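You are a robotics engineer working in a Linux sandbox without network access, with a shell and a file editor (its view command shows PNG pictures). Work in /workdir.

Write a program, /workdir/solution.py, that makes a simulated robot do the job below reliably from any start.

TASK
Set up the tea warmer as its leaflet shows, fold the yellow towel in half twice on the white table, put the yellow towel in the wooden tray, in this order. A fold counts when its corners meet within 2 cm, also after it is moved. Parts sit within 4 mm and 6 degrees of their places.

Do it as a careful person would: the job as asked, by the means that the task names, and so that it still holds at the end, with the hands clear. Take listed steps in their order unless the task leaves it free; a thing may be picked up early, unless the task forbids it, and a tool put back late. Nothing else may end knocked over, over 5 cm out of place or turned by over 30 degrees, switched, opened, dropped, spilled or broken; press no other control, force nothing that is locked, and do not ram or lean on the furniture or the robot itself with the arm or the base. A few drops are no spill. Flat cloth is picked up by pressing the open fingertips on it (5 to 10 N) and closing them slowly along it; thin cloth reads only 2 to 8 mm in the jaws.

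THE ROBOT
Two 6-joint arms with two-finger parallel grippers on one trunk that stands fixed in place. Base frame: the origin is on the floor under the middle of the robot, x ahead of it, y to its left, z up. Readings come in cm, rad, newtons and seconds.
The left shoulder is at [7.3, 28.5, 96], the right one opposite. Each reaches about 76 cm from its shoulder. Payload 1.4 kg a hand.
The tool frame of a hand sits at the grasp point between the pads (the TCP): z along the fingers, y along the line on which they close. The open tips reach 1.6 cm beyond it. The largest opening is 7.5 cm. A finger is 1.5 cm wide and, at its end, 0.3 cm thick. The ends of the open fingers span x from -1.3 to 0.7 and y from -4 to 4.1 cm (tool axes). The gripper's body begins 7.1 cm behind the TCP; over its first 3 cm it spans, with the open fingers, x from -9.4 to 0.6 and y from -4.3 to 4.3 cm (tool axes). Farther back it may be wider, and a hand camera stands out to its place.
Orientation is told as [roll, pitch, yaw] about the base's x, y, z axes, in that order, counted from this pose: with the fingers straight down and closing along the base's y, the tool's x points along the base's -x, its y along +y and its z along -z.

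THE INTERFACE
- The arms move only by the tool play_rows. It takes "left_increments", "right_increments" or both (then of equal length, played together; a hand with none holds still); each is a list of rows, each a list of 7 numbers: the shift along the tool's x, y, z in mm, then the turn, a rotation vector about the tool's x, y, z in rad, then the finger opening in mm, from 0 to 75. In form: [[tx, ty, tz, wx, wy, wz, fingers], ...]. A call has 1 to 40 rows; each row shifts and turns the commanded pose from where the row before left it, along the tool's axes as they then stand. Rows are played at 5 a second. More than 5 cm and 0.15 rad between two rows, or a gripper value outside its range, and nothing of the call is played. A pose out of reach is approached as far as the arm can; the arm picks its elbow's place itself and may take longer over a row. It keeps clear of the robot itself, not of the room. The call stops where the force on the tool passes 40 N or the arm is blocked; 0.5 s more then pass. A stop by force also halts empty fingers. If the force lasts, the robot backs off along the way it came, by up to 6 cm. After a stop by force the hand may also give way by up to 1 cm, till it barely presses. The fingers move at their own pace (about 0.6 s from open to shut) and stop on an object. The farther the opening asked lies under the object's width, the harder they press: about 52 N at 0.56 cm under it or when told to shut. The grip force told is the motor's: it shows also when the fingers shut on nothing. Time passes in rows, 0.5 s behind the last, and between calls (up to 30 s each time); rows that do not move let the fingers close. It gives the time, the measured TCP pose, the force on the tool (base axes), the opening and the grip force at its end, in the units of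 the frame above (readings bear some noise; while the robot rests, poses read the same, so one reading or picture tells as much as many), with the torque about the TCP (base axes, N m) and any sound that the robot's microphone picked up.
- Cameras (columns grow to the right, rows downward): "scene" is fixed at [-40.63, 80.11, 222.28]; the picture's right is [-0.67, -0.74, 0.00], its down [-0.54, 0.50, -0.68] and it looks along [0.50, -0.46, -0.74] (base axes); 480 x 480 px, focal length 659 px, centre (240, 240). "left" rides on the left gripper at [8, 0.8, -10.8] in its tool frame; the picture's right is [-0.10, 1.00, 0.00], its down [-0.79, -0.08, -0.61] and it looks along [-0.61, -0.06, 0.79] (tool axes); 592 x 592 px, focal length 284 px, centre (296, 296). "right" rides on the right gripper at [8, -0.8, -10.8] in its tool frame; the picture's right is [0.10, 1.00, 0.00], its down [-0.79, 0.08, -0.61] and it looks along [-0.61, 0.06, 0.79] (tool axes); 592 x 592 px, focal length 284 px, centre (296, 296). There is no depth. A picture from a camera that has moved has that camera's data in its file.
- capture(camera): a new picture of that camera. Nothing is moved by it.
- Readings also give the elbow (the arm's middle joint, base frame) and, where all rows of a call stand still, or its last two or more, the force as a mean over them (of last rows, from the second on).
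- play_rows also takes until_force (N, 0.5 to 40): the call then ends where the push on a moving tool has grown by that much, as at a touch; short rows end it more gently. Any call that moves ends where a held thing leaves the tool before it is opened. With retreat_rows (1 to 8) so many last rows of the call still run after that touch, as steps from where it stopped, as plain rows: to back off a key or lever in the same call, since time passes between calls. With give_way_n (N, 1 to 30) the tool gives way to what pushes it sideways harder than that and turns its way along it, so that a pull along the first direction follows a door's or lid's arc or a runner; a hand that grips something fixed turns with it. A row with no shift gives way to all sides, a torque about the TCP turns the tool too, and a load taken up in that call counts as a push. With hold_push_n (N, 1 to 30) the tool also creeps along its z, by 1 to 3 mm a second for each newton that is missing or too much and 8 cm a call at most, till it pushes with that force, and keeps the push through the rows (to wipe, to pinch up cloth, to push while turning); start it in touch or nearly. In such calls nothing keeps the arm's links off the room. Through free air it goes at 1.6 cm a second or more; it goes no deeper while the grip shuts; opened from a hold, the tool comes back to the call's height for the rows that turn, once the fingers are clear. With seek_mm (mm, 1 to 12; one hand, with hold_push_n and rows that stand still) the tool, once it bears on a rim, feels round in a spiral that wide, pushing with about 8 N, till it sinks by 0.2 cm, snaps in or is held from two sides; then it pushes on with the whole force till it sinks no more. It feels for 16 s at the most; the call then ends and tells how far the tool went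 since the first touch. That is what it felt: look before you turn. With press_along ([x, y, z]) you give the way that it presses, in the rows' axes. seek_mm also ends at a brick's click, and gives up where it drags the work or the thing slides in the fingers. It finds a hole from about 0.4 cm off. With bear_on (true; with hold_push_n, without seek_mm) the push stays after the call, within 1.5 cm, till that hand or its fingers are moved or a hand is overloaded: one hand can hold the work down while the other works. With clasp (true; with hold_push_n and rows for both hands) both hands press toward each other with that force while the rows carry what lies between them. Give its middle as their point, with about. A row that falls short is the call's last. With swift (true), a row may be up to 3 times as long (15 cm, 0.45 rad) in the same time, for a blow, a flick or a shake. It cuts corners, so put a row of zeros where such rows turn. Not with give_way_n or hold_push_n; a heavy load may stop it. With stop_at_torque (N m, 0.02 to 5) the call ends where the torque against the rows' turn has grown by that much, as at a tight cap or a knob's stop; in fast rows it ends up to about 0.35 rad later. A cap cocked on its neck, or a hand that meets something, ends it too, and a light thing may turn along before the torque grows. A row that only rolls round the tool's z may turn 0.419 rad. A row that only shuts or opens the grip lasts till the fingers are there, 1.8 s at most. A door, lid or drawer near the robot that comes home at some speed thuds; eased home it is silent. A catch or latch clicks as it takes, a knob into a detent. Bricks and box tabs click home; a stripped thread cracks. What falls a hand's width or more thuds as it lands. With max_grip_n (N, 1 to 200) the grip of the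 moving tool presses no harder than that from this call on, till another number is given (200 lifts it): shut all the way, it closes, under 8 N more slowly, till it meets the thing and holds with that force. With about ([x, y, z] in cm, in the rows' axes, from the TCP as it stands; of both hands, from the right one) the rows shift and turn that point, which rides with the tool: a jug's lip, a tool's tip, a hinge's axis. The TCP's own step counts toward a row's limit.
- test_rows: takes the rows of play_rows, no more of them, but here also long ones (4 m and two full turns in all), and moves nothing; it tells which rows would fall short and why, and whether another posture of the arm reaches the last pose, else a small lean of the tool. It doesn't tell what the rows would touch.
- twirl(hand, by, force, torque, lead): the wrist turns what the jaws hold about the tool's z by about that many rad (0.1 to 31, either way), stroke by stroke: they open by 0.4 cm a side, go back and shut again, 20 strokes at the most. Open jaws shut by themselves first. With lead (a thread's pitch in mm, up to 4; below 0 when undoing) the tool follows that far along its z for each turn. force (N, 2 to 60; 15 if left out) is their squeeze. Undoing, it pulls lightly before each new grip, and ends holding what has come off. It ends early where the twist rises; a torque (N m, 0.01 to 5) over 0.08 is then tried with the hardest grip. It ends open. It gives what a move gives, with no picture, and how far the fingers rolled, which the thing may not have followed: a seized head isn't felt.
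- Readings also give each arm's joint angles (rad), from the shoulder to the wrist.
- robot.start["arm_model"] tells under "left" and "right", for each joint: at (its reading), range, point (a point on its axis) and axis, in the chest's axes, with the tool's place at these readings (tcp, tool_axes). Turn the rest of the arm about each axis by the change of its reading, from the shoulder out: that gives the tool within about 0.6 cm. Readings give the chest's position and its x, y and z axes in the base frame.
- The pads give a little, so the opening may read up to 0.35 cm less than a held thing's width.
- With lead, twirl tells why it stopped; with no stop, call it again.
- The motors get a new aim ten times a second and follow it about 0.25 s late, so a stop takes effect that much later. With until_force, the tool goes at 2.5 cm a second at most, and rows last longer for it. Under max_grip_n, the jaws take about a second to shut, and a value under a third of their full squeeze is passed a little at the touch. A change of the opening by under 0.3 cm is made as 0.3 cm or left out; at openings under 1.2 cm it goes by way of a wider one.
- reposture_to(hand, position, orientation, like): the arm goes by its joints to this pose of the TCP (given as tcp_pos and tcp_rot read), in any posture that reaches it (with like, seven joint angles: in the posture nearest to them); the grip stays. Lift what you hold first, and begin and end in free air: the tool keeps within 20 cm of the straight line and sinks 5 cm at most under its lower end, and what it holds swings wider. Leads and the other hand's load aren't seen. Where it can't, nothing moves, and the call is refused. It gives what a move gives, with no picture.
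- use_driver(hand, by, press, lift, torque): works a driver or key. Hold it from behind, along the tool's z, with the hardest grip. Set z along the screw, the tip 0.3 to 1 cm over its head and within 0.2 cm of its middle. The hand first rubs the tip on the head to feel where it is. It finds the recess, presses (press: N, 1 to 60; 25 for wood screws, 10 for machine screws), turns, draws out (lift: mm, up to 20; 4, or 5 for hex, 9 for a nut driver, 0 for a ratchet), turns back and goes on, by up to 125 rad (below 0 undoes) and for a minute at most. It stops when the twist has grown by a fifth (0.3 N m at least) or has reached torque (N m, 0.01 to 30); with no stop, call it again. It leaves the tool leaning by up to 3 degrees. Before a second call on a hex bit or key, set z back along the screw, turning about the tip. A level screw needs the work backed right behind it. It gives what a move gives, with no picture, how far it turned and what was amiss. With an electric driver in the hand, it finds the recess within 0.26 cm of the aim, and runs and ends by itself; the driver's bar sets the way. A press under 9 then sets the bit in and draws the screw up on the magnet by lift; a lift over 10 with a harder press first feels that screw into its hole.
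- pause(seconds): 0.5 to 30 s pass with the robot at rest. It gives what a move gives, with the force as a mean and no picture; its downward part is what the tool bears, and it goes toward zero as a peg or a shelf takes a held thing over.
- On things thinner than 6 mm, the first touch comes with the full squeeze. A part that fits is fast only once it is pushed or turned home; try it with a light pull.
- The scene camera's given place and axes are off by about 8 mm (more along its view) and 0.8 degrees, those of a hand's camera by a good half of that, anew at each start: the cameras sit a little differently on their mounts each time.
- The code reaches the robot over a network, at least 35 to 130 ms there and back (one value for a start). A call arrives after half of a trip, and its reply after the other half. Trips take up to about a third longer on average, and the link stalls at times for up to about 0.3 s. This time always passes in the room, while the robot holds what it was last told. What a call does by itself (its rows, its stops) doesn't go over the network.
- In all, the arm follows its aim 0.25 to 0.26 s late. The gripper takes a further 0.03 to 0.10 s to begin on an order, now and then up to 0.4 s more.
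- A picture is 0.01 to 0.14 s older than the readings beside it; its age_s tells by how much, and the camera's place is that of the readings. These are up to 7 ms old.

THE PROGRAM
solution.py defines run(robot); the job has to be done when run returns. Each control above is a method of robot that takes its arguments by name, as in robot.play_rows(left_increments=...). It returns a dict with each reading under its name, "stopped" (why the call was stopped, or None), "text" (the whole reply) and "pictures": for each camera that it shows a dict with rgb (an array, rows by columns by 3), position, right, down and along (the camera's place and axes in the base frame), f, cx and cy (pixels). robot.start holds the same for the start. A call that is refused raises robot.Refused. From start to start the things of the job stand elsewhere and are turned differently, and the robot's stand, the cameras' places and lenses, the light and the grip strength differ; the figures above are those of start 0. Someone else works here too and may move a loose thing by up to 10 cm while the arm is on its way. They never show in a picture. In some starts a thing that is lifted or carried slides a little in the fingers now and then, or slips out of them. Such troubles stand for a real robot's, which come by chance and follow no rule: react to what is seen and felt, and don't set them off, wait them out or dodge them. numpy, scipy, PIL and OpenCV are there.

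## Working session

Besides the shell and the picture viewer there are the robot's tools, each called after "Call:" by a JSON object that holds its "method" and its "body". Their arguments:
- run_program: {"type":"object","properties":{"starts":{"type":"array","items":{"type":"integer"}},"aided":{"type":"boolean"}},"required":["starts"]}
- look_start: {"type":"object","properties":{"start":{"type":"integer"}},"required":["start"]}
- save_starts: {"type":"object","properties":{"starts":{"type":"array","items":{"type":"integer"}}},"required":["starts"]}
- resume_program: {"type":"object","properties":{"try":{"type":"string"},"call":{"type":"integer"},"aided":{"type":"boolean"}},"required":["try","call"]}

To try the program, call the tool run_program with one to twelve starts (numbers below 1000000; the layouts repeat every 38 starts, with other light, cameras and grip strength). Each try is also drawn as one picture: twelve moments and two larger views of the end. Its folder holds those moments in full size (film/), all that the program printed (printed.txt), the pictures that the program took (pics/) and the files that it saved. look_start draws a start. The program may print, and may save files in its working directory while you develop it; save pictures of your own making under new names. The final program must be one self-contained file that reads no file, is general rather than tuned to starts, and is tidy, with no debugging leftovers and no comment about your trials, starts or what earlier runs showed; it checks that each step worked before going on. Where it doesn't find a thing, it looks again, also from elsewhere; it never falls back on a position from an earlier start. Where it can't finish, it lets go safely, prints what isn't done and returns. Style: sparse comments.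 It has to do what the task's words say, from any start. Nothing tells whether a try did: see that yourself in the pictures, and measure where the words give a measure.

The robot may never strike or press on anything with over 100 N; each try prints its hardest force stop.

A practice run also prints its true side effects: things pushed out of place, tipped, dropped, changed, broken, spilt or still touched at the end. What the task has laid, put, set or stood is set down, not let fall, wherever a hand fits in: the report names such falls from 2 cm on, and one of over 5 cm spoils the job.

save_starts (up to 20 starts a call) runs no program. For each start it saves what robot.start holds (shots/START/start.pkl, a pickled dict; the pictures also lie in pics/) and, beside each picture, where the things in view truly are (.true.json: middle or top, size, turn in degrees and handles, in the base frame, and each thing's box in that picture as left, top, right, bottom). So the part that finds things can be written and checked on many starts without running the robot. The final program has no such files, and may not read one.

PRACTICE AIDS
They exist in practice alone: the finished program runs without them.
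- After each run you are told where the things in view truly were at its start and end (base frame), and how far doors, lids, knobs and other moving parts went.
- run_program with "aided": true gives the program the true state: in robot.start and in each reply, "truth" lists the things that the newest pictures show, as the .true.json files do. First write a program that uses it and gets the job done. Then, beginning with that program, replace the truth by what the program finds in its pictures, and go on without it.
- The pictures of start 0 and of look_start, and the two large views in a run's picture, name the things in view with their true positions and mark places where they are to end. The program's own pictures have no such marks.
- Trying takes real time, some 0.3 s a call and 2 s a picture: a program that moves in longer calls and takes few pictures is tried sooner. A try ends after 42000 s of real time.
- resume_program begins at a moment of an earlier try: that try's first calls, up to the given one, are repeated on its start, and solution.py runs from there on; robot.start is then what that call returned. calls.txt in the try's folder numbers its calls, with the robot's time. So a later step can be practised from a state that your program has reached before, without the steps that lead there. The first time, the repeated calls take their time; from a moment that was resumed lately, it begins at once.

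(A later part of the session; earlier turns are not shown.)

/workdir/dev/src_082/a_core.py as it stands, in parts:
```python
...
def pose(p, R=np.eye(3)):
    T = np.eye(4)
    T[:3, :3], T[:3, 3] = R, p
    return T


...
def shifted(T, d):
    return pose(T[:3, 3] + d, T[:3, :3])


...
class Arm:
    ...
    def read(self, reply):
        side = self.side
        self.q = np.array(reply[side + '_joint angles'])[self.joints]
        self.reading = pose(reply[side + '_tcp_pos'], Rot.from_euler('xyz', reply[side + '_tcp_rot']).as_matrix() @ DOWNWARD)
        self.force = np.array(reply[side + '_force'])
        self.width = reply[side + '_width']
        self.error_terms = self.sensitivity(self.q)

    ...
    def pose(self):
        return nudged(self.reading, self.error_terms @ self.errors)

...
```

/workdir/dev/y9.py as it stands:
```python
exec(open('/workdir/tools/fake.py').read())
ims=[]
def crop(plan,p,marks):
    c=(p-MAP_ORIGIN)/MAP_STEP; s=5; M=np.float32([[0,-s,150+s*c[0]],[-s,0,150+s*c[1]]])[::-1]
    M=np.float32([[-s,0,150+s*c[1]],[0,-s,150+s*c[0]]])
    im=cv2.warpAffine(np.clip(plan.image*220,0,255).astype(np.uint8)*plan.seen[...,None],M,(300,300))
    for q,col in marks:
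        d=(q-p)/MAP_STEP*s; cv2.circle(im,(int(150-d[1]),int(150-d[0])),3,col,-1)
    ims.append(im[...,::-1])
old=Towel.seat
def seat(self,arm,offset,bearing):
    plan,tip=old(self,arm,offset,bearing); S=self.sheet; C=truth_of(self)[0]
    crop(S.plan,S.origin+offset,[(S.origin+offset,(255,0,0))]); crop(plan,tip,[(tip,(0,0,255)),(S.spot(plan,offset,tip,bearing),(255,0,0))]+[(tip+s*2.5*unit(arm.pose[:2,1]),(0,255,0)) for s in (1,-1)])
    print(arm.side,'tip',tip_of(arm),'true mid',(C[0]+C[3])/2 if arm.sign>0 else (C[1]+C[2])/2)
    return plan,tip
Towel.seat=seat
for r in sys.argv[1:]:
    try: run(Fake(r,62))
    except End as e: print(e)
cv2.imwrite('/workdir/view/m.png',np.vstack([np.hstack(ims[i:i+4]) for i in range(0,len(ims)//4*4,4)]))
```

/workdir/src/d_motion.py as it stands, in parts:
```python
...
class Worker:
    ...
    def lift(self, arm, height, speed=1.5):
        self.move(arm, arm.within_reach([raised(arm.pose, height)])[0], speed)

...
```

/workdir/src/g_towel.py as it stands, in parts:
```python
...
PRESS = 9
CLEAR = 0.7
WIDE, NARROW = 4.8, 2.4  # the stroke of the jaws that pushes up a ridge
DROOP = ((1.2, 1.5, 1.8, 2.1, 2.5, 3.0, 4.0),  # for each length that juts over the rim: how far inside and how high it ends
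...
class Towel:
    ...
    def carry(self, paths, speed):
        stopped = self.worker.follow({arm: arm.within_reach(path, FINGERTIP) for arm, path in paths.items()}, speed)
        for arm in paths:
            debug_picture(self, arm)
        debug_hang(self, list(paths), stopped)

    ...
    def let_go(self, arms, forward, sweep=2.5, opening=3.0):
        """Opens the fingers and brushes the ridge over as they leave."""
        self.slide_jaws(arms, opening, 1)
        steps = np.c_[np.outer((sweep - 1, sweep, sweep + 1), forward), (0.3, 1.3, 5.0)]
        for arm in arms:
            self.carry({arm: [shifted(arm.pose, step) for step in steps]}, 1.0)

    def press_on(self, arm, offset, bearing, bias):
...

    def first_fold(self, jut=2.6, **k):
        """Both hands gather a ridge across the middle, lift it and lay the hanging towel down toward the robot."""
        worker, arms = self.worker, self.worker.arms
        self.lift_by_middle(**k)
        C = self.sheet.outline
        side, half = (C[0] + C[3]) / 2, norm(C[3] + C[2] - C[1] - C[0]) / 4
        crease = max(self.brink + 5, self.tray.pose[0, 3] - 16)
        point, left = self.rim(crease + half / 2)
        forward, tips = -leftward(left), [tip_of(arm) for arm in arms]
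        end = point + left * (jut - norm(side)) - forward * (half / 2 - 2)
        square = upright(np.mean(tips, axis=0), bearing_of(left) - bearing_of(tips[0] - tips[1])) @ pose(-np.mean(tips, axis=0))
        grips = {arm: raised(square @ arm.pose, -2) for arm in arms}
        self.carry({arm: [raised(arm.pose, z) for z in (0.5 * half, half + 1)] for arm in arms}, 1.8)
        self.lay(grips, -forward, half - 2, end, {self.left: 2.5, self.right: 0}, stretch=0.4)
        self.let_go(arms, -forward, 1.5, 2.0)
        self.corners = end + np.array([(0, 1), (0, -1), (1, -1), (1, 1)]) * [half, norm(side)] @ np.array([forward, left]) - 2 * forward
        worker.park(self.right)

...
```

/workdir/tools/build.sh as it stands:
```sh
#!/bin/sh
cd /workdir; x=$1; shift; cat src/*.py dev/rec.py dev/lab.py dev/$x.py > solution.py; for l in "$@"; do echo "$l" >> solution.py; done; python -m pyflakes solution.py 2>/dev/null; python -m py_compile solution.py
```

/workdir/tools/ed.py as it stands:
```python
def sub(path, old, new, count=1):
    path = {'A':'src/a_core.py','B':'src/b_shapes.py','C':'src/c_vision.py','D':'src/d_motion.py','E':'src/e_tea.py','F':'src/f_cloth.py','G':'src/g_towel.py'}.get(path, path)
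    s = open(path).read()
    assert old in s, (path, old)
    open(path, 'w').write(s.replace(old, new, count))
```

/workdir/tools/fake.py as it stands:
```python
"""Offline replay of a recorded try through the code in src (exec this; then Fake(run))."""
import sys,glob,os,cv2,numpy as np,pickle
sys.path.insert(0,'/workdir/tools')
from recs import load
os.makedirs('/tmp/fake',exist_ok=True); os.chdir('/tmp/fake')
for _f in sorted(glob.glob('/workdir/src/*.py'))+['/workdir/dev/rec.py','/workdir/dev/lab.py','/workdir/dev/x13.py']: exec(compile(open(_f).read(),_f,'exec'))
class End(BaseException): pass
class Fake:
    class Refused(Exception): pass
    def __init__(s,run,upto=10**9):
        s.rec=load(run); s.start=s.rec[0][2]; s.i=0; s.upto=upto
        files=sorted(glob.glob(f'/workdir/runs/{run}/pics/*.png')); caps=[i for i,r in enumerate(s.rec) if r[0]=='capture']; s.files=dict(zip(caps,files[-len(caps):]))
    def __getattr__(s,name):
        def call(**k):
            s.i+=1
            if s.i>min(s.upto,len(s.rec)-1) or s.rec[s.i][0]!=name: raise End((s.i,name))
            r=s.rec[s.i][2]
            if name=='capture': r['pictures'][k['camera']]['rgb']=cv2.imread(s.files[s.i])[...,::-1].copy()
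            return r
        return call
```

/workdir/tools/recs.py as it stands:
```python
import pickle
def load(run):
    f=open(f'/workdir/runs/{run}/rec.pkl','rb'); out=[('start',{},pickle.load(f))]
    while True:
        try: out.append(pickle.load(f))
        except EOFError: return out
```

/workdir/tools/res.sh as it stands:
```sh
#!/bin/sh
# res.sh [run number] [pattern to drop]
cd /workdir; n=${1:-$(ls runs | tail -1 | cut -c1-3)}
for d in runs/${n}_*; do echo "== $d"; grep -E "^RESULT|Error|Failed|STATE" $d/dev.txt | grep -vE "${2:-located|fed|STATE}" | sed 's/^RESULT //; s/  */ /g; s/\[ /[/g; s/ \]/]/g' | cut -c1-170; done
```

```bash
cd /workdir && tools/res.sh 085 'fed|STATE|miss|on rim|inside|located|stroked|released|turning|slid|touched|under|taken|turned|tail|start tip|up tip'; grep -E "hang|short|row [0-9]" runs/085_start21/dev.txt | cut -c1-170 | sed 's/  */ /g'
```

```text
== runs/085_start16
held 4.2 1.8 0.6 [0.18, 0.21] seen [0.4 -0.3] true [1.1 -0.3] span [24.9 25.2] y [0.5 0.3] top [1.4 2.]
fold1 # 93 0-3 [-0.1 0.7 -2.] 1-2 [-0.6 0.6] top 3.3
jut 97 [1.95 2. 2.1 2.25 2.4] true [6.9 7.] [1.82 1.12] [1.3 3.3] cam 11.9 10.6
drawn 0.25 [0.14 -0.46 0.05]
jut 110 [1.78 1.95 2.05 2.15 2.3] true [6.7 6.9] [1.82 1.02] [1.5 3.4] cam 12.2 10.2
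 115 in tip [0.17 1.32] c0 [1.5 1.6] c3 [0.5 4.1] 3.59 23.9
 117 shut tip [-0.27 3.04] c0 [1.8 3.6] c3 [0.3 4.5] 0.31 23.9
far corner 15 [-0.25 -1.65] [-0.37 0.05]
overhang 3.6 4.61 [1.7 -0.85] 4 0.74 back 6.6
landed [0.1 -0.4 1.8] [6.4 -4.2 6.2 -3.5 6.8 -4.1 6.6 -3.6]
fold2 # 135 0-3 [0.5 -0.9 0.2] 1-2 [-0.6 0.5] flap [0.65 -0.2] max 1.6 top 2.7
== runs/085_start19
held 4.2 1.8 0.6 [0.18, 0.21] seen [0.2 -0.4] true [0.9 -0.3] span [24.8 25.1] y [0.1 -0.1] top [1.4 2.]
fold1 # 91 0-3 [-0.2 0.4 -2.1] 1-2 [-0.2 0.8] top 3.4
jut 95 [2.38 2.78 3.08 3.18 3.22] true [6.77 6.97] [1.93 1.52] [0.8 2.9] cam 13.0 9.6
drawn 1.2 [0.27 -1.48 0.03]
jut 106 [1.55 1.6 1.65 1.65 1.65] true [6.37 6.77] [1.48 -0.03] [3.4 4.] cam 12.7 9.7
 111 in tip [0.09 1.05] c0 [1.5 3.4] c3 [-0. 4.] 3.6 33.3
 113 shut tip [-0.17 2.61] c0 [1.5 3.6] c3 [0.2 3.9] 0.27 33.4
far corner 15 [-0.12 -0.83] [-0.34 0.25]
overhang 3.6 3.22 [-1.15 0.5] 0 0.74 back 7.1
landed [0.1 -0.1 1.6] [6.7 -2.6 6.5 -2.4 6.7 -3.1 7. -2.1]
fold2 # 131 0-3 [-0.3 -0.5 0.3] 1-2 [-0.2 0.7] flap [0.25 0.4] max 1.1 top 2.8
== runs/085_start21
held 4.2 1.8 0.6 [0.18, 0.18] seen [0.1 -0.2] true [1. -0.7] span [24.9 25.2] y [-0.5 -0.5] top [1.4 1.7]
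fold1 # 100 0-3 [0. 0.2 -1.3] 1-2 [-0.1 0.5] top 5.5
jut 104 [1.62 1.6 1.6 1.6 1.6] true [-3.65 -1.65] [-8.45 -9.43] [0.1 0.4] cam 13.3 9.4
 110 in tip [0.15 1.49] c0 [-8.5 0.1] c3 [-9.4 0.4] 3.59 22.3
 112 shut tip [-0. 2.74] c0 [-8.5 0.1] c3 [-9.4 0.4] 0.0 22.2
far corner 15 [5.81 1.63] [5.04 1.41]
overhang 3.6 4.45 [1.45 -0.4] 5 0.17 back 7.4
landed [0.1 -0.1 1.6] [-9.8 15.4 1.8 -2.8 2. -3.3 -7.8 14.4]
fold2 # 130 0-3 [-2. 1. -0.3] 1-2 [-0.2 0.5] flap [-10.7 17.95] max 22.1 top 2.9
== runs/085_start34
held 4.2 1.8 0.6 [0.18, 0.18] seen [0.1 -0.2] true [1.3 -0.4] span [24.8 25.3] y [-0.2 -0.4] top [1.6 2.1]
fold1 # 96 0-3 [-0.1 0.5 -1.5] 1-2 [-0.1 0.6] top 3.3
jut 100 [2.62 2.78 2.9 3.05 3.4] true [6.53 6.63] [2.34 1.84] [0.6 2.1] cam 12.3 10.3
drawn 1.05 [0.18 -1.28 0.03]
jut 112 [1.8 1.95 2.05 2.3 2.38] true [6.53 6.63] [0.88 0.29] [1. 3.2] cam 11.6 10.2
 118 in tip [0.28 0.99] c0 [0.9 1.] c3 [0.3 3.2] 3.61 43.7
 120 shut tip [0.06 2.85] c0 [1.4 3.] c3 [0.1 4.] 0.18 43.7
far corner 15 [0.69 -0.63] [-0.1 0.48]
overhang 3.6 3.2 [1.75 0.55] -2 0.86 back 7.3
landed [-0.1 -0. 1.4] [6.3 -3.2 6.6 -3. 6.7 -3.6 6.4 -3.1]
fold2 # 138 0-3 [-0.2 -0.1 0.3] 1-2 [-0.1 0.6] flap [-0.25 0.15] max 0.8 top 3.2
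 hang 34 [30.6 -6.8 0.3] [6.99] [-10.6 17.7 0.2 -8.9 -18.5 0.3 21.1 -17.8 0.1 19.5 18. 0.1]
 hang 82 [35.4 -7.5 2.8] [0.18, 0.18] [-13.5 18.4 0.2 -11.7 -17.7 0.3 13.5 -17.2 0.1 11.4 18.9 0.1]
 hang 87 [35.4 -7.5 18.9] [0.18, 0.18] [ -0.7 19. 4.9 -0. -17.1 4.8 1.3 -17.7 5.1 -0.2 18.2 5.3]
 hang 90 [47. -2.5 19.8] [0.18, 0.18] [ -0.5 19.1 5.8 -0.5 -16.9 5.5 0.1 -17.6 5.8 -0. 18.1 6.1]
 hang 93 [28.6 -2.3 3.1] [0.18, 0.18] [ 10.9 17.6 0.6 11.1 -16.5 0.1 11.3 -17. 0.2 10.9 17.5 1.9]
 #95 t150 l n8 [25.61 12.93 79.94] [ 29. 3. -99.] F [0.1, 0.1, -1.1] w 2.0 0.0 row 4 (row 4: the arm would meet the robot's body; short by 0.7 cm and 0.0 5.8s
 hang 96 [27.5 14.9 5.1] [2.0] [ 11.9 0.5 0.6 12.1 -33.7 0.1 12.3 -34.2 0.2 11.9 0.3 1.9]
 hang 98 [ 25.8 -19.3 6.4] [2.0] [13.6 34.7 0.6 13.9 0.5 0.1 14. -0. 0.2 13.6 34.5 1.9]
 #113 t177 l n16 [30.22 14.24 78.72] [-59. -12. 16.] F [-0.5, 0.9, 0.0] w 0.0 41.5 row 1 (row 1: the arm would meet the robot's body; short by 0.7 cm and 0.05 0.6s
 hang 114 [30.6 12.9 3.1] [0.0] [ -3.7 -8.3 0.1 7.9 -26.5 0.1 8.1 -27. 0.2 -1.7 -9.3 0.4]
 hang 117 [36.1 -8.9 2.5] [0.0] [-9.2 13.5 0.1 2.4 -4.7 0.1 2.6 -5.2 0.2 -7.2 12.5 0.4]
RESULT overhang 3.6 4.45 [ 1.45 -0.4 ] 5 0.17 back 7.4
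 hang 120 [ 36.6 -10.6 2.4] [0.0] [-9.7 15.2 0.1 1.9 -3. 0.1 2.1 -3.5 0.2 -7.7 14.2 0.4]
 hang 122 [ 36.7 -10.8 1.6] [0.0] [-9.8 15.4 0.1 1.8 -2.8 0.1 2. -3.3 0.2 -7.8 14.4 0.4]
 hang 125 [ 37.9 -16. 6.2] [3.0] [-11. 20.6 0.1 0.6 2.4 0.1 0.8 1.9 0.2 -9. 19.6 0.4]
 hang 127 [ 42.1 -14.5 5.6] [0.0] [-15.2 19.1 0.1 -3.6 0.9 0.1 -3.4 0.4 0.2 -13.2 18.1 0.4]
 hang 129 [ 27.6 -18. 6.1] [0.0] [-0.7 22.6 0.1 10.9 4.4 0.1 11.1 3.9 0.2 1.3 21.6 0.4]
```

```bash
cd /workdir && python - <<'E'
exec(open('tools/ed.py').read())
sub('G',"WIDE, NARROW = 4.8, 2.4 ","WIDE, NARROW = 4.2, 1.8 ")
sub('G',"CLEAR = 0.7","CLEAR = 0.6")
sub('G',"crease = max(self.brink + 5, self.tray.pose[0, 3] - 16)","crease = max(self.brink + 5, self.tray.pose[0, 3] - 16, 32)")
sub('G',"def first_fold(self, jut=2.6","def first_fold(self, jut=2.3")
sub('G','''            self.carry({arm: [shifted(arm.pose, step) for step in steps]}, 1.0)
''','''            clear = arm.pose[2, 3] + 4
            self.carry({arm: [shifted(arm.pose, step) for step in steps]}, 1.0)
            if arm.pose[2, 3] < clear:
                self.worker.lift(arm, 5)
''')
E
tools/build.sh x13
```

```text
(no output)
```

Call:
{"method": "run_program", "body": {"starts": [21,12,14,3,23,8], "aided": true}}

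```text
start 21: the program ran to its end; ended at 347 s after 193 calls; force stops 0; side effects: none; picture: runs/086_start21/film.png
truly, at the start (base frame, cm): green tea warmer middle [44.0, -34.5, 76.5], turned -45.0 degrees; tealight middle [30.9, -38.8, 74.8], turned -85.0 degrees; cross grate middle [28.5, -45.0, 74.6], turned -45.0 degrees; green teapot middle [43.1, -58.6, 78.4], turned 177.0 degrees; ginger piece middle [23.2, -43.4, 74.8], turned -89.0 degrees; steel infuser middle [43.0, -45.5, 77.0], turned -90.0 degrees; blooming tea ball middle [26.4, -30.9, 76.0], turned -97.0 degrees; green teapot lid middle [22.2, -63.9, 75.9], turned -162.0 degrees; yellow towel middle [41.5, -7.1, 74.1], its own corners [[25.4, 11.2, 74.2], [26.6, -25.0, 74.3], [56.7, -24.9, 74.1], [55.5, 11.4, 74.1]], 100% lying open; white table top [46.5, -18.0, 74.0], turned -90.0 degrees; towel tray top [40.1, 22.3, 74.5], turned -1.0 degrees; little dish middle [26.4, -30.9, 74.6], turned -97.0 degrees; teapot leaflet middle [63.9, -48.0, 85.4], turned -90.0 degrees; wooden tray middle [40.1, 22.3, 75.2], turned -1.0 degrees
truly, at the end (base frame, cm): green tea warmer middle [44.0, -34.5, 76.5], turned -45.0 degrees; tealight middle [30.9, -38.8, 74.8], turned -85.0 degrees; cross grate middle [28.5, -45.0, 74.6], turned -45.0 degrees; green teapot middle [43.1, -58.6, 78.4], turned 177.0 degrees; ginger piece middle [23.2, -43.4, 74.8], turned -89.0 degrees; steel infuser middle [43.0, -45.5, 77.0], turned -90.0 degrees; blooming tea ball middle [26.4, -30.9, 76.0], turned -97.0 degrees; green teapot lid middle [22.2, -63.9, 75.9], turned -162.0 degrees; yellow towel middle [41.0, 23.5, 75.2], its own corners [[32.4, 19.5, 76.1], [33.1, 15.5, 74.6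], [32.0, 16.0, 74.7], [32.3, 17.3, 75.1]], 26% lying open; white table top [46.5, -18.0, 74.0], turned -90.0 degrees; towel tray top [40.1, 21.8, 74.5], turned 0.0 degrees; wooden tray middle [40.1, 21.8, 75.2], turned 0.0 degrees; little dish middle [26.4, -30.9, 74.6], turned -97.0 degrees; teapot leaflet middle [63.9, -48.0, 85.4], turned -90.0 degrees

start 12: the program ran to its end; ended at 291 s after 174 calls; force stops 0; side effects: none; picture: runs/086_start12/film.png
truly, at the start (base frame, cm): green tea warmer middle [44.0, -24.5, 76.5], turned -45.0 degrees; tealight middle [32.3, -27.3, 74.8], turned -89.0 degrees; cross grate middle [28.0, -36.6, 74.6], turned -45.0 degrees; green teapot middle [41.5, -46.5, 78.4], turned 179.0 degrees; ginger piece middle [23.8, -34.6, 74.8], turned -93.0 degrees; steel infuser middle [43.0, -35.5, 77.0], turned -90.0 degrees; blooming tea ball middle [27.8, -19.6, 76.0], turned -93.0 degrees; green teapot lid middle [25.7, -55.0, 75.9], turned -112.0 degrees; yellow towel middle [41.5, 2.9, 74.1], its own corners [[25.4, 21.2, 74.2], [26.6, -15.0, 74.3], [56.7, -14.9, 74.1], [55.5, 21.4, 74.1]], 100% lying open; white table top [46.5, -8.0, 74.0], turned -90.0 degrees; towel tray top [44.8, 32.6, 74.5], turned 0.0 degrees; little dish middle [27.8, -19.6, 74.6], turned -93.0 degrees; teapot leaflet middle [63.9, -38.0, 85.4], turned -90.0 degrees; wooden tray middle [44.8, 32.6, 75.2], turned 0.0 degrees
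truly, at the end (base frame, cm): green tea warmer middle [44.0, -24.5, 76.5], turned -45.0 degrees; tealight middle [32.3, -27.3, 74.8], turned -89.0 degrees; cross grate middle [28.0, -36.6, 74.6], turned -45.0 degrees; green teapot middle [41.5, -46.5, 78.4], turned 179.0 degrees; ginger piece middle [23.8, -34.6, 74.8], turned -93.0 degrees; steel infuser middle [43.0, -35.5, 77.0], turned -90.0 degrees; blooming tea ball middle [27.8, -19.6, 76.0], turned -93.0 degrees; green teapot lid middle [25.7, -55.0, 75.9], turned -112.0 degrees; yellow towel middle [44.3, 33.8, 75.0], its own corners [[36.1, 26.4, 75.5], [36.2, 26.9, 74.6], [35.4, 27.0, 74.7], [36.2, 25.9, 75.1]], 28% lying open; white table top [46.5, -8.0, 74.0], turned -90.0 degrees; towel tray top [44.8, 32.5, 74.5], turned 0.0 degrees; wooden tray middle [44.8, 32.5, 75.2], turned 0.0 degrees; little dish middle [27.8, -19.6, 74.6], turned -93.0 degrees; teapot leaflet middle [63.9, -38.0, 85.4], turned -90.0 degrees; lower tree half middle [35.5, -76.1, 78.7], turned -90.0 degrees

start 14: the program ran to its end; ended at 333 s after 195 calls; force stops 0; side effects: none; picture: runs/086_start14/film.png
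truly, at the start (base frame, cm): green tea warmer middle [59.0, -34.5, 76.5], turned -45.0 degrees; tealight middle [46.3, -37.3, 74.8], turned -87.0 degrees; cross grate middle [43.6, -50.5, 74.6], turned -55.0 degrees; green teapot middle [58.9, -57.0, 78.4], turned 180.0 degrees; ginger piece middle [39.8, -37.5, 74.8], turned -94.0 degrees; steel infuser middle [61.5, -45.6, 77.0], turned -91.0 degrees; blooming tea ball middle [43.3, -29.8, 76.0], turned -103.0 degrees; green teapot lid middle [43.6, -65.8, 75.9], turned -176.0 degrees; yellow towel middle [56.5, -7.1, 74.1], its own corners [[40.4, 11.2, 74.2], [41.6, -25.0, 74.3], [71.7, -24.9, 74.1], [70.5, 11.4, 74.1]], 100% lying open; white table top [61.5, -18.0, 74.0], turned -90.0 degrees; towel tray top [56.5, 23.5, 74.5], turned 0.0 degrees; little dish middle [43.3, -29.8, 74.6], turned -103.0 degrees; wooden tray middle [56.5, 23.5, 75.2], turned 0.0 degrees
truly, at the end (base frame, cm): green tea warmer middle [59.0, -34.5, 76.5], turned -45.0 degrees; tealight middle [46.3, -37.3, 74.8], turned -87.0 degrees; cross grate middle [43.6, -50.5, 74.6], turned -55.0 degrees; green teapot middle [58.9, -57.0, 78.4], turned 180.0 degrees; ginger piece middle [39.8, -37.5, 74.8], turned -94.0 degrees; steel infuser middle [61.5, -45.6, 77.0], turned -91.0 degrees; blooming tea ball middle [43.3, -29.8, 76.0], turned -103.0 degrees; green teapot lid middle [43.6, -65.8, 75.9], turned -176.0 degrees; yellow towel middle [56.0, 25.5, 75.1], its own corners [[47.0, 19.1, 75.3], [47.9, 17.9, 74.6], [47.3, 18.1, 74.7], [47.5, 19.0, 75.0]], 25% lying open; white table top [61.5, -18.0, 74.0], turned -90.0 degrees; towel tray top [56.5, 23.5, 74.5], turned 0.0 degrees; wooden tray middle [56.5, 23.5, 75.2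], turned 0.0 degrees; little dish middle [43.3, -29.8, 74.6], turned -103.0 degrees

start 3: the program ran to its end; ended at 264 s after 168 calls; force stops 0; side effects: none; picture: runs/086_start3/film.png
truly, at the start (base frame, cm): green tea warmer middle [54.0, -14.5, 76.5], turned -45.0 degrees; tealight middle [42.5, -18.0, 74.8], turned -90.0 degrees; cross grate middle [37.4, -28.3, 74.6], turned -44.0 degrees; green teapot middle [51.9, -40.8, 78.4], turned -180.0 degrees; ginger piece middle [34.5, -17.2, 74.8], turned -96.0 degrees; steel infuser middle [58.7, -29.3, 77.0], turned -81.0 degrees; blooming tea ball middle [37.7, -10.7, 76.0], turned -82.0 degrees; green teapot lid middle [36.0, -44.1, 75.9], turned -56.0 degrees; yellow towel middle [51.5, 12.9, 74.1], its own corners [[35.4, 31.2, 74.2], [36.6, -5.0, 74.3], [66.7, -4.9, 74.1], [65.5, 31.4, 74.1]], 100% lying open; white table top [56.5, 2.0, 74.0], turned -90.0 degrees; towel tray top [53.4, 43.7, 74.5], turned -1.0 degrees; little dish middle [37.7, -10.7, 74.6], turned -82.0 degrees
truly, at the end (base frame, cm): green tea warmer middle [54.0, -14.5, 76.5], turned -45.0 degrees; tealight middle [42.5, -18.0, 74.8], turned -90.0 degrees; cross grate middle [37.4, -28.3, 74.6], turned -44.0 degrees; green teapot middle [51.9, -40.8, 78.4], turned -180.0 degrees; ginger piece middle [34.5, -17.2, 74.8], turned -96.0 degrees; steel infuser middle [58.7, -29.3, 77.0], turned -81.0 degrees; blooming tea ball middle [37.7, -10.7, 76.0], turned -82.0 degrees; green teapot lid middle [36.0, -44.1, 75.9], turned -56.0 degrees; yellow towel middle [54.3, 45.1, 75.1], its own corners [[47.8, 35.9, 75.2], [47.5, 36.4, 74.6], [47.2, 36.4, 74.7], [47.8, 36.8, 75.0]], 26% lying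 open; white table top [56.5, 2.0, 74.0], turned -90.0 degrees; towel tray top [53.4, 43.5, 74.5], turned 0.0 degrees; wooden tray middle [53.4, 43.5, 75.2], turned 0.0 degrees; lower tree half middle [45.5, -66.1, 78.7], turned -90.0 degrees; little dish middle [37.7, -10.7, 74.6], turned -82.0 degrees; gingerbread roof middle [31.5, -70.5, 75.2], turned 0.0 degrees; gingerbread fence middle [40.5, -70.5, 76.9], turned -90.0 degrees

start 23: the program ran to its end; ended at 363 s after 222 calls; force stops 0; side effects: none; picture: runs/086_start23/film.png
truly, at the start (base frame, cm): green tea warmer middle [49.0, -34.5, 76.5], turned -45.0 degrees; tealight middle [37.5, -38.0, 74.8], turned -90.0 degrees; cross grate middle [33.1, -49.4, 74.6], turned -54.0 degrees; green teapot middle [48.3, -56.3, 78.4], turned -178.0 degrees; ginger piece middle [31.1, -37.3, 74.8], turned -91.0 degrees; steel infuser middle [48.0, -45.5, 77.0], turned -90.0 degrees; blooming tea ball middle [33.0, -30.5, 76.0], turned -111.0 degrees; green teapot lid middle [36.1, -68.9, 75.9], turned 130.0 degrees; yellow towel middle [46.5, -7.1, 74.1], its own corners [[30.4, 11.2, 74.2], [31.6, -25.0, 74.3], [61.7, -24.9, 74.1], [60.5, 11.4, 74.1]], 100% lying open; white table top [51.5, -18.0, 74.0], turned -90.0 degrees; towel tray top [46.5, 23.5, 74.5], turned 0.0 degrees; little dish middle [33.0, -30.5, 74.6], turned -111.0 degrees; wooden tray middle [46.5, 23.5, 75.2], turned 0.0 degrees; lower tree half middle [40.5, -86.1, 78.7], turned -90.0 degrees; gingerbread roof middle [26.5, -90.5, 75.2], turned 0.0 degrees
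truly, at the end (base frame, cm): green tea warmer middle [49.0, -34.5, 76.5], turned -45.0 degrees; tealight middle [37.5, -38.0, 74.8], turned -90.0 degrees; cross grate middle [33.1, -49.4, 74.6], turned -54.0 degrees; green teapot middle [48.3, -56.3, 78.4], turned -178.0 degrees; ginger piece middle [31.1, -37.3, 74.8], turned -91.0 degrees; steel infuser middle [48.0, -45.5, 77.0], turned -90.0 degrees; blooming tea ball middle [33.0, -30.5, 76.0], turned -111.0 degrees; green teapot lid middle [36.1, -68.9, 75.9], turned 130.0 degrees; yellow towel middle [45.9, 24.6, 75.1], its own corners [[37.3, 17.5, 75.3], [38.2, 17.0, 74.6], [37.5, 17.1, 74.8], [37.6, 17.6, 75.0]], 26% lying open; white table top [51.5, -18.0, 74.0], turned -90.0 degrees; towel tray top [46.5, 23.6, 74.5], turned 0.0 degrees; wooden tray middle [46.5, 23.6, 75.2], turned 0.0 degrees; little dish middle [33.0, -30.5, 74.6], turned -111.0 degrees

start 8: the program ran to its end; ended at 301 s after 183 calls; force stops 0; side effects: none; picture: runs/086_start8/film.png
truly, at the start (base frame, cm): green tea warmer middle [59.0, -29.5, 76.5], turned -45.0 degrees; tealight middle [46.9, -35.2, 74.8], turned -94.0 degrees; cross grate middle [44.0, -43.0, 74.6], turned -45.0 degrees; green teapot middle [59.1, -52.1, 78.4], turned -179.0 degrees; ginger piece middle [39.8, -36.9, 74.8], turned -99.0 degrees; steel infuser middle [58.0, -40.5, 77.0], turned -90.0 degrees; blooming tea ball middle [40.7, -27.6, 76.0], turned -101.0 degrees; green teapot lid middle [41.6, -58.0, 75.9], turned -88.0 degrees; yellow towel middle [56.5, -2.1, 74.1], its own corners [[40.4, 16.2, 74.2], [41.6, -20.0, 74.3], [71.7, -19.9, 74.1], [70.5, 16.4, 74.1]], 100% lying open; white table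 top [61.5, -13.0, 74.0], turned -90.0 degrees; towel tray top [57.9, 28.1, 74.5], turned 2.0 degrees; little dish middle [40.7, -27.6, 74.6], turned -101.0 degrees; wooden tray middle [57.9, 28.1, 75.2], turned 2.0 degrees
truly, at the end (base frame, cm): green tea warmer middle [59.0, -29.5, 76.5], turned -45.0 degrees; tealight middle [46.9, -35.2, 74.8], turned -94.0 degrees; cross grate middle [44.0, -43.0, 74.6], turned -45.0 degrees; green teapot middle [59.1, -52.1, 78.4], turned -179.0 degrees; ginger piece middle [39.8, -36.9, 74.8], turned -99.0 degrees; steel infuser middle [58.0, -40.5, 77.0], turned -90.0 degrees; blooming tea ball middle [40.7, -27.6, 76.0], turned -101.0 degrees; green teapot lid middle [41.6, -58.0, 75.9], turned -88.0 degrees; yellow towel middle [57.6, 29.5, 75.1], its own corners [[50.2, 21.5, 75.5], [50.5, 21.1, 74.6], [50.0, 21.1, 74.7], [50.4, 21.6, 75.1]], 26% lying open; white table top [61.5, -13.0, 74.0], turned -90.0 degrees; towel tray top [57.9, 28.2, 74.5], turned 2.0 degrees; wooden tray middle [57.9, 28.2, 75.2], turned 2.0 degrees; little dish middle [40.7, -27.6, 74.6], turned -101.0 degrees
```

```bash
cd /workdir; cp -r src dev/src_086; tools/res.sh 086 'fed|STATE|miss|on rim|inside|located|stroked|released|turning|slid|touched|under|taken|tail|start tip|in tip|far corner|landed|drawn' | cut -c1-125
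```

```text
== runs/086_start12
held 4.2 1.8 0.6 [0.17, 0.19] seen [0.3 -0.3] true [1.1 -0.4] span [24.9 25.] y [0. -0.3] top [1.4 2.]
fold1 # 88 0-3 [-0.4 2. -1.6] 1-2 [-0.1 0.8] top 3.9
jut 92 [1.95 2.05 2.12 2.15 2.15] true [7.2 7.6] [1.72 -0.28] [2.2 3.8] cam 12.8 9.7
jut 102 [1.9 2. 2.08 2.1 2.15] true [7.1 7.6] [1.83 -0.17] [2.3 3.8] cam 12.9 9.9
 109 shut tip [-0.04 2.79] c0 [1.6 3.5] c3 [-0.5 3.9] 0.23 32.5
overhang 3.6 4.46 [-1.3 -0.75] 6 0.65 back 7.0
fold2 # 127 0-3 [-0.2 -0.2 0.4] 1-2 [-0.1 0.7] flap [0.95 0.45] max 1.4 top 2.5
turned # 151 0-3 [-0.2 0.2 0.4] 1-2 [0.7 0.1] flap [0.35 -0.95] max 1.3 top 2.6
end # 174 0-3 [-0.1 0.5 0.4] 1-2 [0.8 -0.1] flap [0.35 -0.8] max 1.4 top 4.0
== runs/086_start14
held 4.2 1.8 0.6 [0.19, 0.2] seen [0.4 -0.1] true [1.4 0.2] span [24.7 25.4] y [0.1 -0.2] top [1.4 1.5]
fold1 # 93 0-3 [-0.1 0.8 -2.1] 1-2 [-0.1 0.5] top 3.7
jut 97 [1.95 2.15 2.25 2.3 2.4] true [6.86 6.96] [1.77 0.97] [1.6 3.7] cam 12.9 10.0
jut 110 [1.75 1.9 2. 2.1 2.28] true [6.46 6.66] [1.64 0.84] [1.6 3.7] cam 12.0 10.5
 118 shut tip [-0.32 2.95] c0 [1.7 3.8] c3 [0.6 4.4] 0.26 23.5
overhang 3.6 4.3 [1.45 -0.55] 4 0.76 back 6.9
fold2 # 136 0-3 [-0.7 -0.8 0.2] 1-2 [-0.1 0.5] flap [-0.4 -0.35] max 1.4 top 3.5
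turned # 171 0-3 [-0.9 0.6 0.3] 1-2 [0.5 0.1] flap [-0.5 0.65] max 1.7 top 2.7
end # 195 0-3 [-0.5 0.1 0.3] 1-2 [0.6 -0.2] flap [-0.35 1.05] max 1.7 top 4.0
== runs/086_start21
held 4.2 1.8 0.6 [0.18, 0.22] seen [-1.1 0.2] true [-0.8 -0.1] span [24.8 25.5] y [0.6 0.4] top [1.8 1.7]
fold1 # 87 0-3 [-1.7 0.7 -0.7] 1-2 [-0.1 1.3] top 5.9
jut 91 [3.05 3.35 3.72 4. 4.] true [4.51 6.21] [3.82 3.13] [0.6 1.3] cam 13.4 9.7
jut 102 [2.82 3.22 3.65 4. 4.] true [4.41 6.11] [3.64 2.95] [0.6 1.5] cam 13.1 9.9
jut 112 [2.38 2.85 3.32 3.92 4.] true [4.21 6.01] [3.42 2.87] [0.6 1.6] cam 12.9 10.0
jut 122 [2.02 2.3 2.75 3.25 3.7] true [4.01 5.91] [2.79 2.54] [0.6 2.1] cam 13.0 9.8
 129 shut tip [-0.03 3.03] c0 [-0.1 2.] c3 [2.1 3.7] 0.26 21.8
overhang 3.6 5.06 [0.6 -1.3] -8 0.7 back 7.4
fold2 # 147 0-3 [-2.3 0.2 0.9] 1-2 [-0.1 1.2] flap [-2. -0.2] max 3.5 top 3.7
turned # 170 0-3 [0.3 2.4 1.1] 1-2 [1.3 0.1] flap [-0.2 2.15] max 3.8 top 3.6
end # 193 0-3 [0.1 2.2 1.] 1-2 [1.1 -0.5] flap [-0.2 2.65] max 4.3 top 4.1
== runs/086_start23
held 4.2 1.8 0.6 [0.19, 0.19] seen [0.4 -0.2] true [1.1 -0.4] span [24.9 25.3] y [0.5 0.3] top [1.4 1.5]
fold1 # 106 0-3 [0. 1.2 -2.3] 1-2 [-0.2 0.7] top 4.1
jut 110 [1.95 2.1 2.15 2.2 2.25] true [7.01 7.01] [1.81 0.61] [1.8 4.1] cam 13.4 10.4
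jut 122 [1.92 2.1 2.15 2.2 2.25] true [7.01 7.11] [1.77 0.57] [1.8 4.1] cam 13.3 10.8
jut 136 [1.92 2.1 2.1 2.17 2.25] true [7.01 7.11] [1.85 0.65] [1.8 4.1] cam 13.4 10.7
jut 149 [1.95 2.1 2.12 2.2 2.25] true [7.01 7.01] [1.8 0.6] [1.8 4.1] cam 13.3 10.7
 157 shut tip [0. 2.81] c0 [1.5 3.9] c3 [0.3 4.4] 0.23 23.6
overhang 3.6 4.52 [1.6 -0.8] 0 0.81 back 7.6
fold2 # 175 0-3 [-0.2 -0.1 0.3] 1-2 [-0.2 0.6] flap [-0.3 -0.15] max 0.9 top 3.6
turned # 198 0-3 [-0.4 0.1 0.3] 1-2 [0.6 0.2] flap [-0.4 0.45] max 1.2 top 3.0
end # 222 0-3 [-0.3 -0.1 0.3] 1-2 [0.7 -0.1] flap [-0.4 0.5] max 1.2 top 3.6
== runs/086_start3
held 4.2 1.8 0.6 [0.17, 0.2] seen [0.3 -0.6] true [1.4 -0.2] span [24.3 25.4] y [-0.3 -0.7] top [1.4 1.6]
fold1 # 94 0-3 [0.2 1.3 0.4] 1-2 [-0.9 0.2] top 3.9
jut 98 [1.6 1.6 1.55 1.55 1.5] true [7.11 6.91] [0.19 -1.11] [3.9 3.5] cam 12.6 9.9
 106 shut tip [-0.16 3.02] c0 [-0. 3.8] c3 [-0.8 3.8] 0.22 43.5
overhang 3.6 2.8 [-0.75 1.] -8 0.59 back 6.5
fold2 # 124 0-3 [0.3 -0.3 0.2] 1-2 [-0.9 0.2] flap [0.4 0.55] max 1.2 top 2.9
turned # 144 0-3 [-0.4 -0.3 0.2] 1-2 [0.2 0.8] flap [0.5 -0.45] max 1.2 top 2.8
end # 168 0-3 [0. -0.9 0.2] 1-2 [0.3 0.] flap [0.45 -0.05] max 0.9 top 4.0
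== runs/086_start8
held 4.2 1.8 0.6 [0.19, 0.19] seen [0.4 -0.2] true [1.2 0.4] span [24.8 25.] y [0.1 -0.3] top [1.4 1.9]
fold1 # 92 0-3 [-0.1 1.2 -1.7] 1-2 [-0.2 0.4] top 3.7
jut 96 [1.8 1.95 2.05 2.05 2.15] true [6.88 6.98] [1.46 0.26] [2. 3.7] cam 12.9 10.2
 103 shut tip [0.07 2.99] c0 [1.7 3.5] c3 [0.1 4.4] 0.26 28.2
overhang 3.6 4.55 [1.5 -0.8] 4 0.75 back 7.0
fold2 # 121 0-3 [-0.3 -0.7 0.3] 1-2 [-0.3 0.5] flap [-0.1 0.1] max 0.9 top 3.4
turned # 157 0-3 [-0.7 0.5 0.4] 1-2 [0.4 0.3] flap [-0.25 0.7] max 1.4 top 2.9
end # 183 0-3 [-0.2 -0.1 0.4] 1-2 [0.5 0.] flap [0.05 0.45] max 1.0 top 3.7
```

```bash
cd /workdir && grep -E "hang|row [0-9]|RESULT (miss|fed|drawn)|strip" runs/086_start21/dev.txt | sed -n '1,24p' | cut -c1-170 | sed 's/  */ /g'; grep -E "hang" runs/086_start23/dev.txt | sed -n '2,7p' | cut -c1-170 | sed 's/  */ /g'; python tools/pm.py 3 500 46,0,546,400 086_start21:78-92l 086_start23:109
```

```text
 hang 34 [30.5 -6.8 0.4] [6.99] [-10.3 17.9 0.2 -9.2 -18.3 0.3 20.9 -18. 0.1 19.8 17.8 0.1]
RESULT miss left [0.07 0. ] [0. 0.]
RESULT fed left 0.0 [0.6 0.6]
RESULT miss right [0.1 0.17] [0. 0.]
RESULT fed right 0.0 [0.55 0.51]
RESULT fed left 0.0 [1.18 1.56]
RESULT fed right 0.0 [1.26 1.23]
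 hang 69 [35.2 -7.6 2.8] [0.18, 0.22] [-12.2 19.6 0.2 -12.6 -16.7 0.3 12.9 -17.1 0.1 12.6 19. 0.1]
 hang 74 [35.2 -7.7 18.9] [0.18, 0.22] [ -0.8 20.4 6.9 -0.6 -15.7 4.4 -0.4 -16.7 4.7 0.1 19.3 5.9]
 hang 77 [52.6 -2.8 19.8] [0.18, 0.22] [ -1.9 20.2 7.8 0.5 -15.8 5.3 0.8 -16.7 5.7 -0.8 19. 7.1]
 hang 80 [34.4 -2.8 3.1] [0.18, 0.22] [ 8.4 18.9 0.6 11.6 -15. 0.1 11.5 -16.2 0.1 10.2 18.1 1.6]
 hang 83 [31.5 14.4 9.1] [2.0] [ 9.8 2.4 0.6 14.5 -31.8 0.1 14.6 -33. 0.1 11.5 1.6 1.2]
 hang 85 [ 31.5 -20. 6.5] [2.04] [ 9.8 36.8 0.6 14.5 2.6 0.1 14.6 1.3 0.1 11.5 36.1 1.3]
 strip [ 28.8 13.1 31.8 -21.2 47.6 -19.9 44.8 13. ] [ 41.3 16.8 46. -17.4 46.1 -18.7 43. 16.1]
RESULT drawn 1.2 [-0. -1.43 0.23]
 #108 t186 l n1 [ 37.29 -15.27 76.72] [ -4. -12. 0.] F [-0.8, 1.0, 3.8] w 0.0 41.7 row 1 (row 1: the arm can't take that pose from this posture; short by 0.4 3.7s
RESULT drawn 1.2 [-0.01 -1.39 0.36]
RESULT drawn 1.2 [ 0.11 -1.42 0.23]
 hang 131 [38.5 -3. 7.6] [0.26] [ 3.5 0.9 6.4 8.2 -15.2 0.1 8.3 -16.4 0.1 5.5 2.3 9.1]
 hang 134 [ 39.5 -14. 2.3] [0.26] [ 3.6 0.7 1.1 7.2 -4.3 0.1 7.3 -5.5 0.1 5.8 1.8 4.2]
RESULT overhang 3.6 5.06 [ 0.6 -1.3] -8 0.7 back 7.4
 hang 137 [ 39.8 -14.2 2.2] [0.26] [ 3.4 0.7 1.3 6.9 -4.1 0.1 7. -5.3 0.1 5.5 1.8 4.2]
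 hang 139 [ 39.7 -14.8 2. ] [0.26] [ 3.5 1.1 1.3 7. -3.5 0.1 7.1 -4.7 0.1 5.5 0.2 4.7]
 hang 142 [ 40.1 -20. 6.5] [2.96] [3.5 1. 1.5 6.6 1.7 0.1 6.7 0.5 0.1 5.8 0.8 0.6]
 hang 88 [40.7 -7. 2.8] [0.19, 0.19] [-13. 18.9 0.2 -12.4 -17.3 0.3 12.9 -17.6 0.1 11.9 18.4 0.1]
 hang 93 [40.9 -6.8 19. ] [0.19, 0.19] [ -0.6 18.9 4.9 -0.3 -17.1 4.8 1.1 -17.9 4.9 -0.1 17.8 5.1]
 hang 96 [52.7 -1.9 19.8] [0.19, 0.19] [ -0.5 18.9 5.6 -0.6 -16.9 5.6 1.6 -17.6 5.8 -0.1 17.5 6.2]
 hang 99 [34.4 -1.8 3.2] [0.19, 0.19] [ 11.4 17.6 1.8 11. -16.7 0.1 11.3 -17.4 0.2 11.4 16. 4.3]
 hang 102 [31.7 15.4 9.4] [1.98] [ 13.9 0.4 1.8 13.7 -33.9 0.1 13.9 -34.6 0.2 13.9 -0.8 4. ]
 hang 104 [ 31.2 -19. 6.4] [1.98] [14.4 34.8 1.8 14.2 0.5 0.1 14.4 -0.2 0.2 14.4 33.6 4.1]
```

View /workdir/view/m.png

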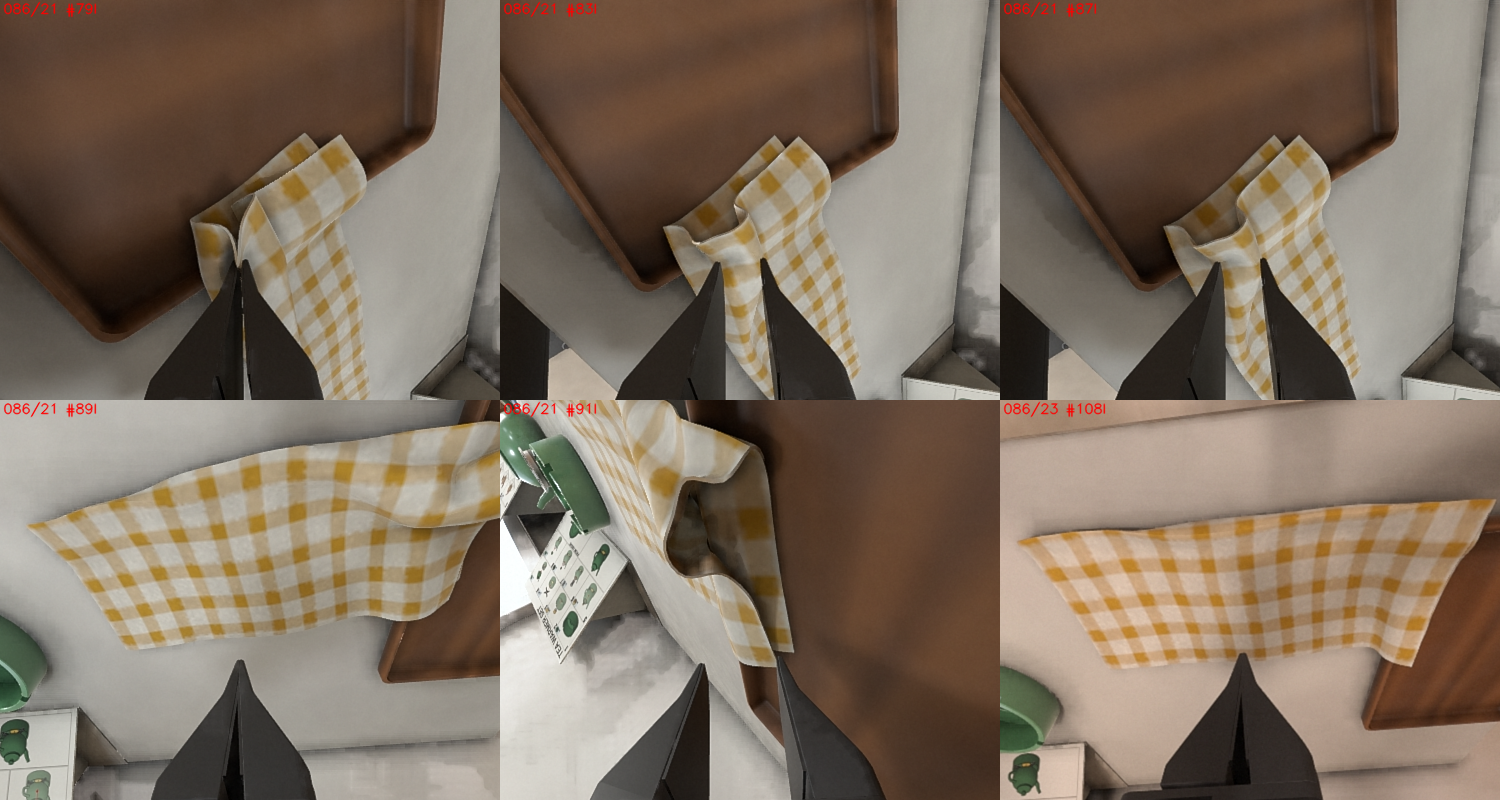

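```bash
cd /workdir && grep -h "TOWEL" runs/086_start{21,23,12}/dev.txt | grep "open 1.0" | sed 's/  */ /g' | cut -c1-150; sed -i 's/Fake(r,62)/Fake(r,75)/' dev/y9.py; python dev/y9.py 086_start21 086_start12 2>&1 | tail -6; ls runs/086_start21/plan_02*
```

```text
TOWEL survey mine [ 25.3 11.1 26.5 -25.1 56.9 -24.7 55.6 11.6] true [ 25.4 11.2 74.2 26.6 -25. 74.3 56.7 -24.9 74.1 55.5 11.4 74.1] top 74.3 open 1.0
TOWEL survey mine [ 30.7 11. 31.6 -25.1 62.1 -25.1 61.1 11.2] true [ 30.4 11.2 74.2 31.6 -25. 74.3 61.7 -24.9 74.1 60.5 11.4 74.1] top 74.3 open 1.0
TOWEL survey mine [ 25.6 20.9 26.8 -15.3 57.1 -14.9 55.9 21.4] true [ 25.4 21.2 74.2 26.6 -15. 74.3 56.7 -14.9 74.1 55.5 21.4 74.1] top 74.3 open 1.0
left tip [35.11  8.69 74.32] true mid [35.2  11.4  74.15]
right tip [ 35.79 -23.88  74.11] true mid [ 36.3  -25.05  74.2 ]
(76, 'capture')
left tip [35.73 18.45 74.34] true mid [35.45 21.2  74.15]
right tip [ 36.63 -13.96  74.23] true mid [ 36.75 -15.25  74.2 ]
(76, 'play_rows')
runs/086_start21/plan_020.jpg
runs/086_start21/plan_022.jpg
runs/086_start21/plan_024.jpg
runs/086_start21/plan_026.jpg
runs/086_start21/plan_028.jpg
```

View /workdir/view/m.png

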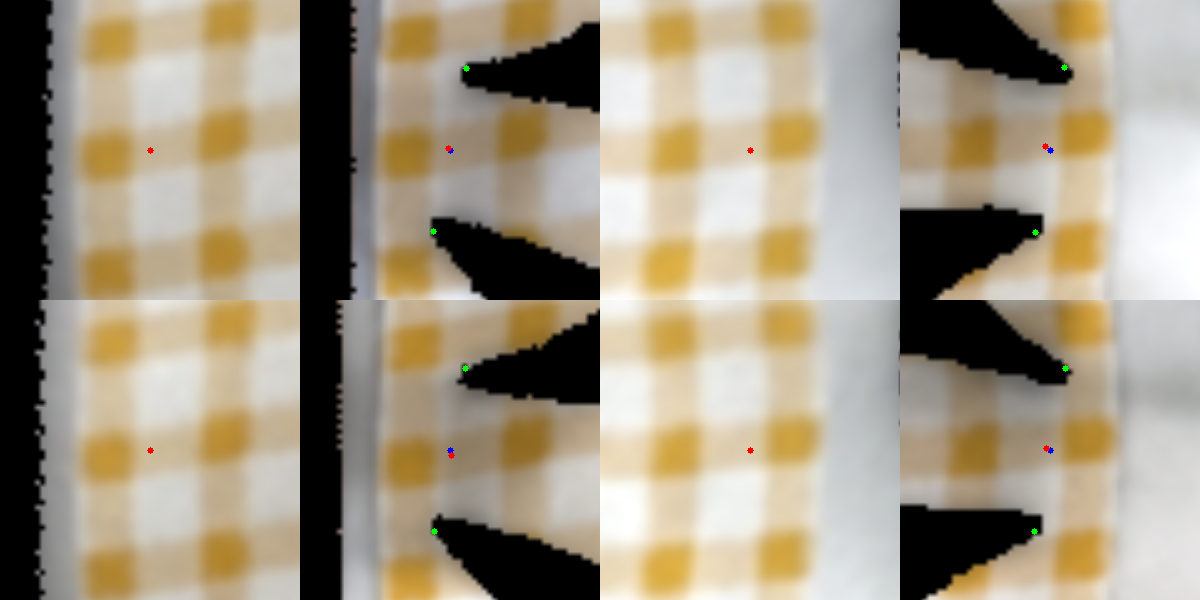

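```bash
cd /workdir && for d in runs/08[56]_*; do echo -n "${d#runs/} "; grep "RESULT fed" $d/dev.txt | tail -2 | awk '{$1="";$2="";printf "%s",$0}'; echo " seats $(grep -c 'RESULT miss' $d/dev.txt)"; done; grep -h "RESULT drawn" runs/08[56]_*/dev.txt | cut -c8- | tr '\n' ';'; grep -E "RESULT (slid|turning)" runs/086_*/dev.txt | cut -c6-60
```

```text
085_start16   left 0.0 [1.29 1.33]  right 0.0 [1.23 1.24] seats 2
085_start19   left 0.0 [1.27 1.3 ]  right 0.0 [1.22 1.29] seats 2
085_start21   left 0.0 [1.23 1.33]  right 0.0 [1.27 1.23] seats 3
085_start34   left 0.0 [1.3 1.37]  right 0.0 [1.3 1.07] seats 2
086_start12   left 0.0 [1.27 1.28]  right 0.0 [1.32 1.27] seats 2
086_start14   left 0.0 [1.27 1.3 ]  right 0.0 [1.27 1.22] seats 2
086_start21   left 0.0 [1.18 1.56]  right 0.0 [1.26 1.23] seats 2
086_start23   left -0.4 [1.24 1.25]  right 0.0 [1.21 1.38] seats 3
086_start3   left 0.0 [1.47 1.45]  right 0.0 [1.43 1.46] seats 2
086_start8   left 0.0 [1.34 1.39]  right 0.0 [1.22 1.27] seats 2
drawn 0.25 [ 0.14 -0.46  0.05];drawn 1.2 [ 0.27 -1.48  0.03];drawn 1.05 [ 0.18 -1.28  0.03];drawn 0.25 [ 0.04 -0.55 -0.01];drawn 0.4 [-0.09 -0.13 -0.04];drawn 1.2 [-0.   -1.43  0.23];drawn 1.2 [-0.01 -1.39  0.36];drawn 1.2 [ 0.11 -1.42  0.23];drawn 0.3 [ 0.03  0.04 -0.08];drawn 0.3 [-0.06 -0.08  0.01];drawn 0.25 [-0.08 -0.34  0.04];086_start12/dev.txt:RESULT slid 0 # 38 0-3 [-30.1   0. 
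086_start12/dev.txt:RESULT turning left [38.48 -0.78] [
086_start12/dev.txt:RESULT slid -60 # 140 0-3 [-0.3  0.
086_start12/dev.txt:RESULT slid -34 # 151 0-3 [-0.2  0.
086_start14/dev.txt:RESULT slid 0 # 38 0-3 [-30.1   0.2
086_start14/dev.txt:RESULT turning right [48.2  -9.42] 
086_start14/dev.txt:RESULT slid -60 # 149 0-3 [-1.1 -0.
086_start14/dev.txt:RESULT slid -51 # 161 0-3 [-1.1  0.
086_start14/dev.txt:RESULT slid -18 # 170 0-3 [-0.9  0.
086_start21/dev.txt:RESULT slid 0 # 37 0-3 [-30.    0.2
086_start21/dev.txt:RESULT turning right [ 38.85 -10.94
086_start21/dev.txt:RESULT slid -60 # 160 0-3 [-1.7  1.
086_start21/dev.txt:RESULT slid -56 # 169 0-3 [0.3 2.4 
086_start23/dev.txt:RESULT slid 0 # 37 0-3 [-30.    1.1
086_start23/dev.txt:RESULT turning right [38.12 -9.94] 
086_start23/dev.txt:RESULT slid -60 # 187 0-3 [-0.3  0.
086_start23/dev.txt:RESULT slid -42 # 197 0-3 [-0.4  0.
086_start3/dev.txt:RESULT slid 0 # 37 0-3 [-30.    0.1 
086_start3/dev.txt:RESULT turning left [43.39 10.05] [3
086_start3/dev.txt:RESULT slid -60 # 135 0-3 [-0.1 -0.4
086_start3/dev.txt:RESULT slid -34 # 144 0-3 [-0.4 -0.3
086_start8/dev.txt:RESULT slid 0 # 37 0-3 [-30.    0.3 
086_start8/dev.txt:RESULT turning right [49.21 -5.04] [
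086_start8/dev.txt:RESULT slid -60 # 135 0-3 [-1.2 -0.3
086_start8/dev.txt:RESULT slid -60 # 147 0-3 [-1.   0.2
086_start8/dev.txt:RESULT slid -27 # 156 0-3 [-0.7  0.5
```

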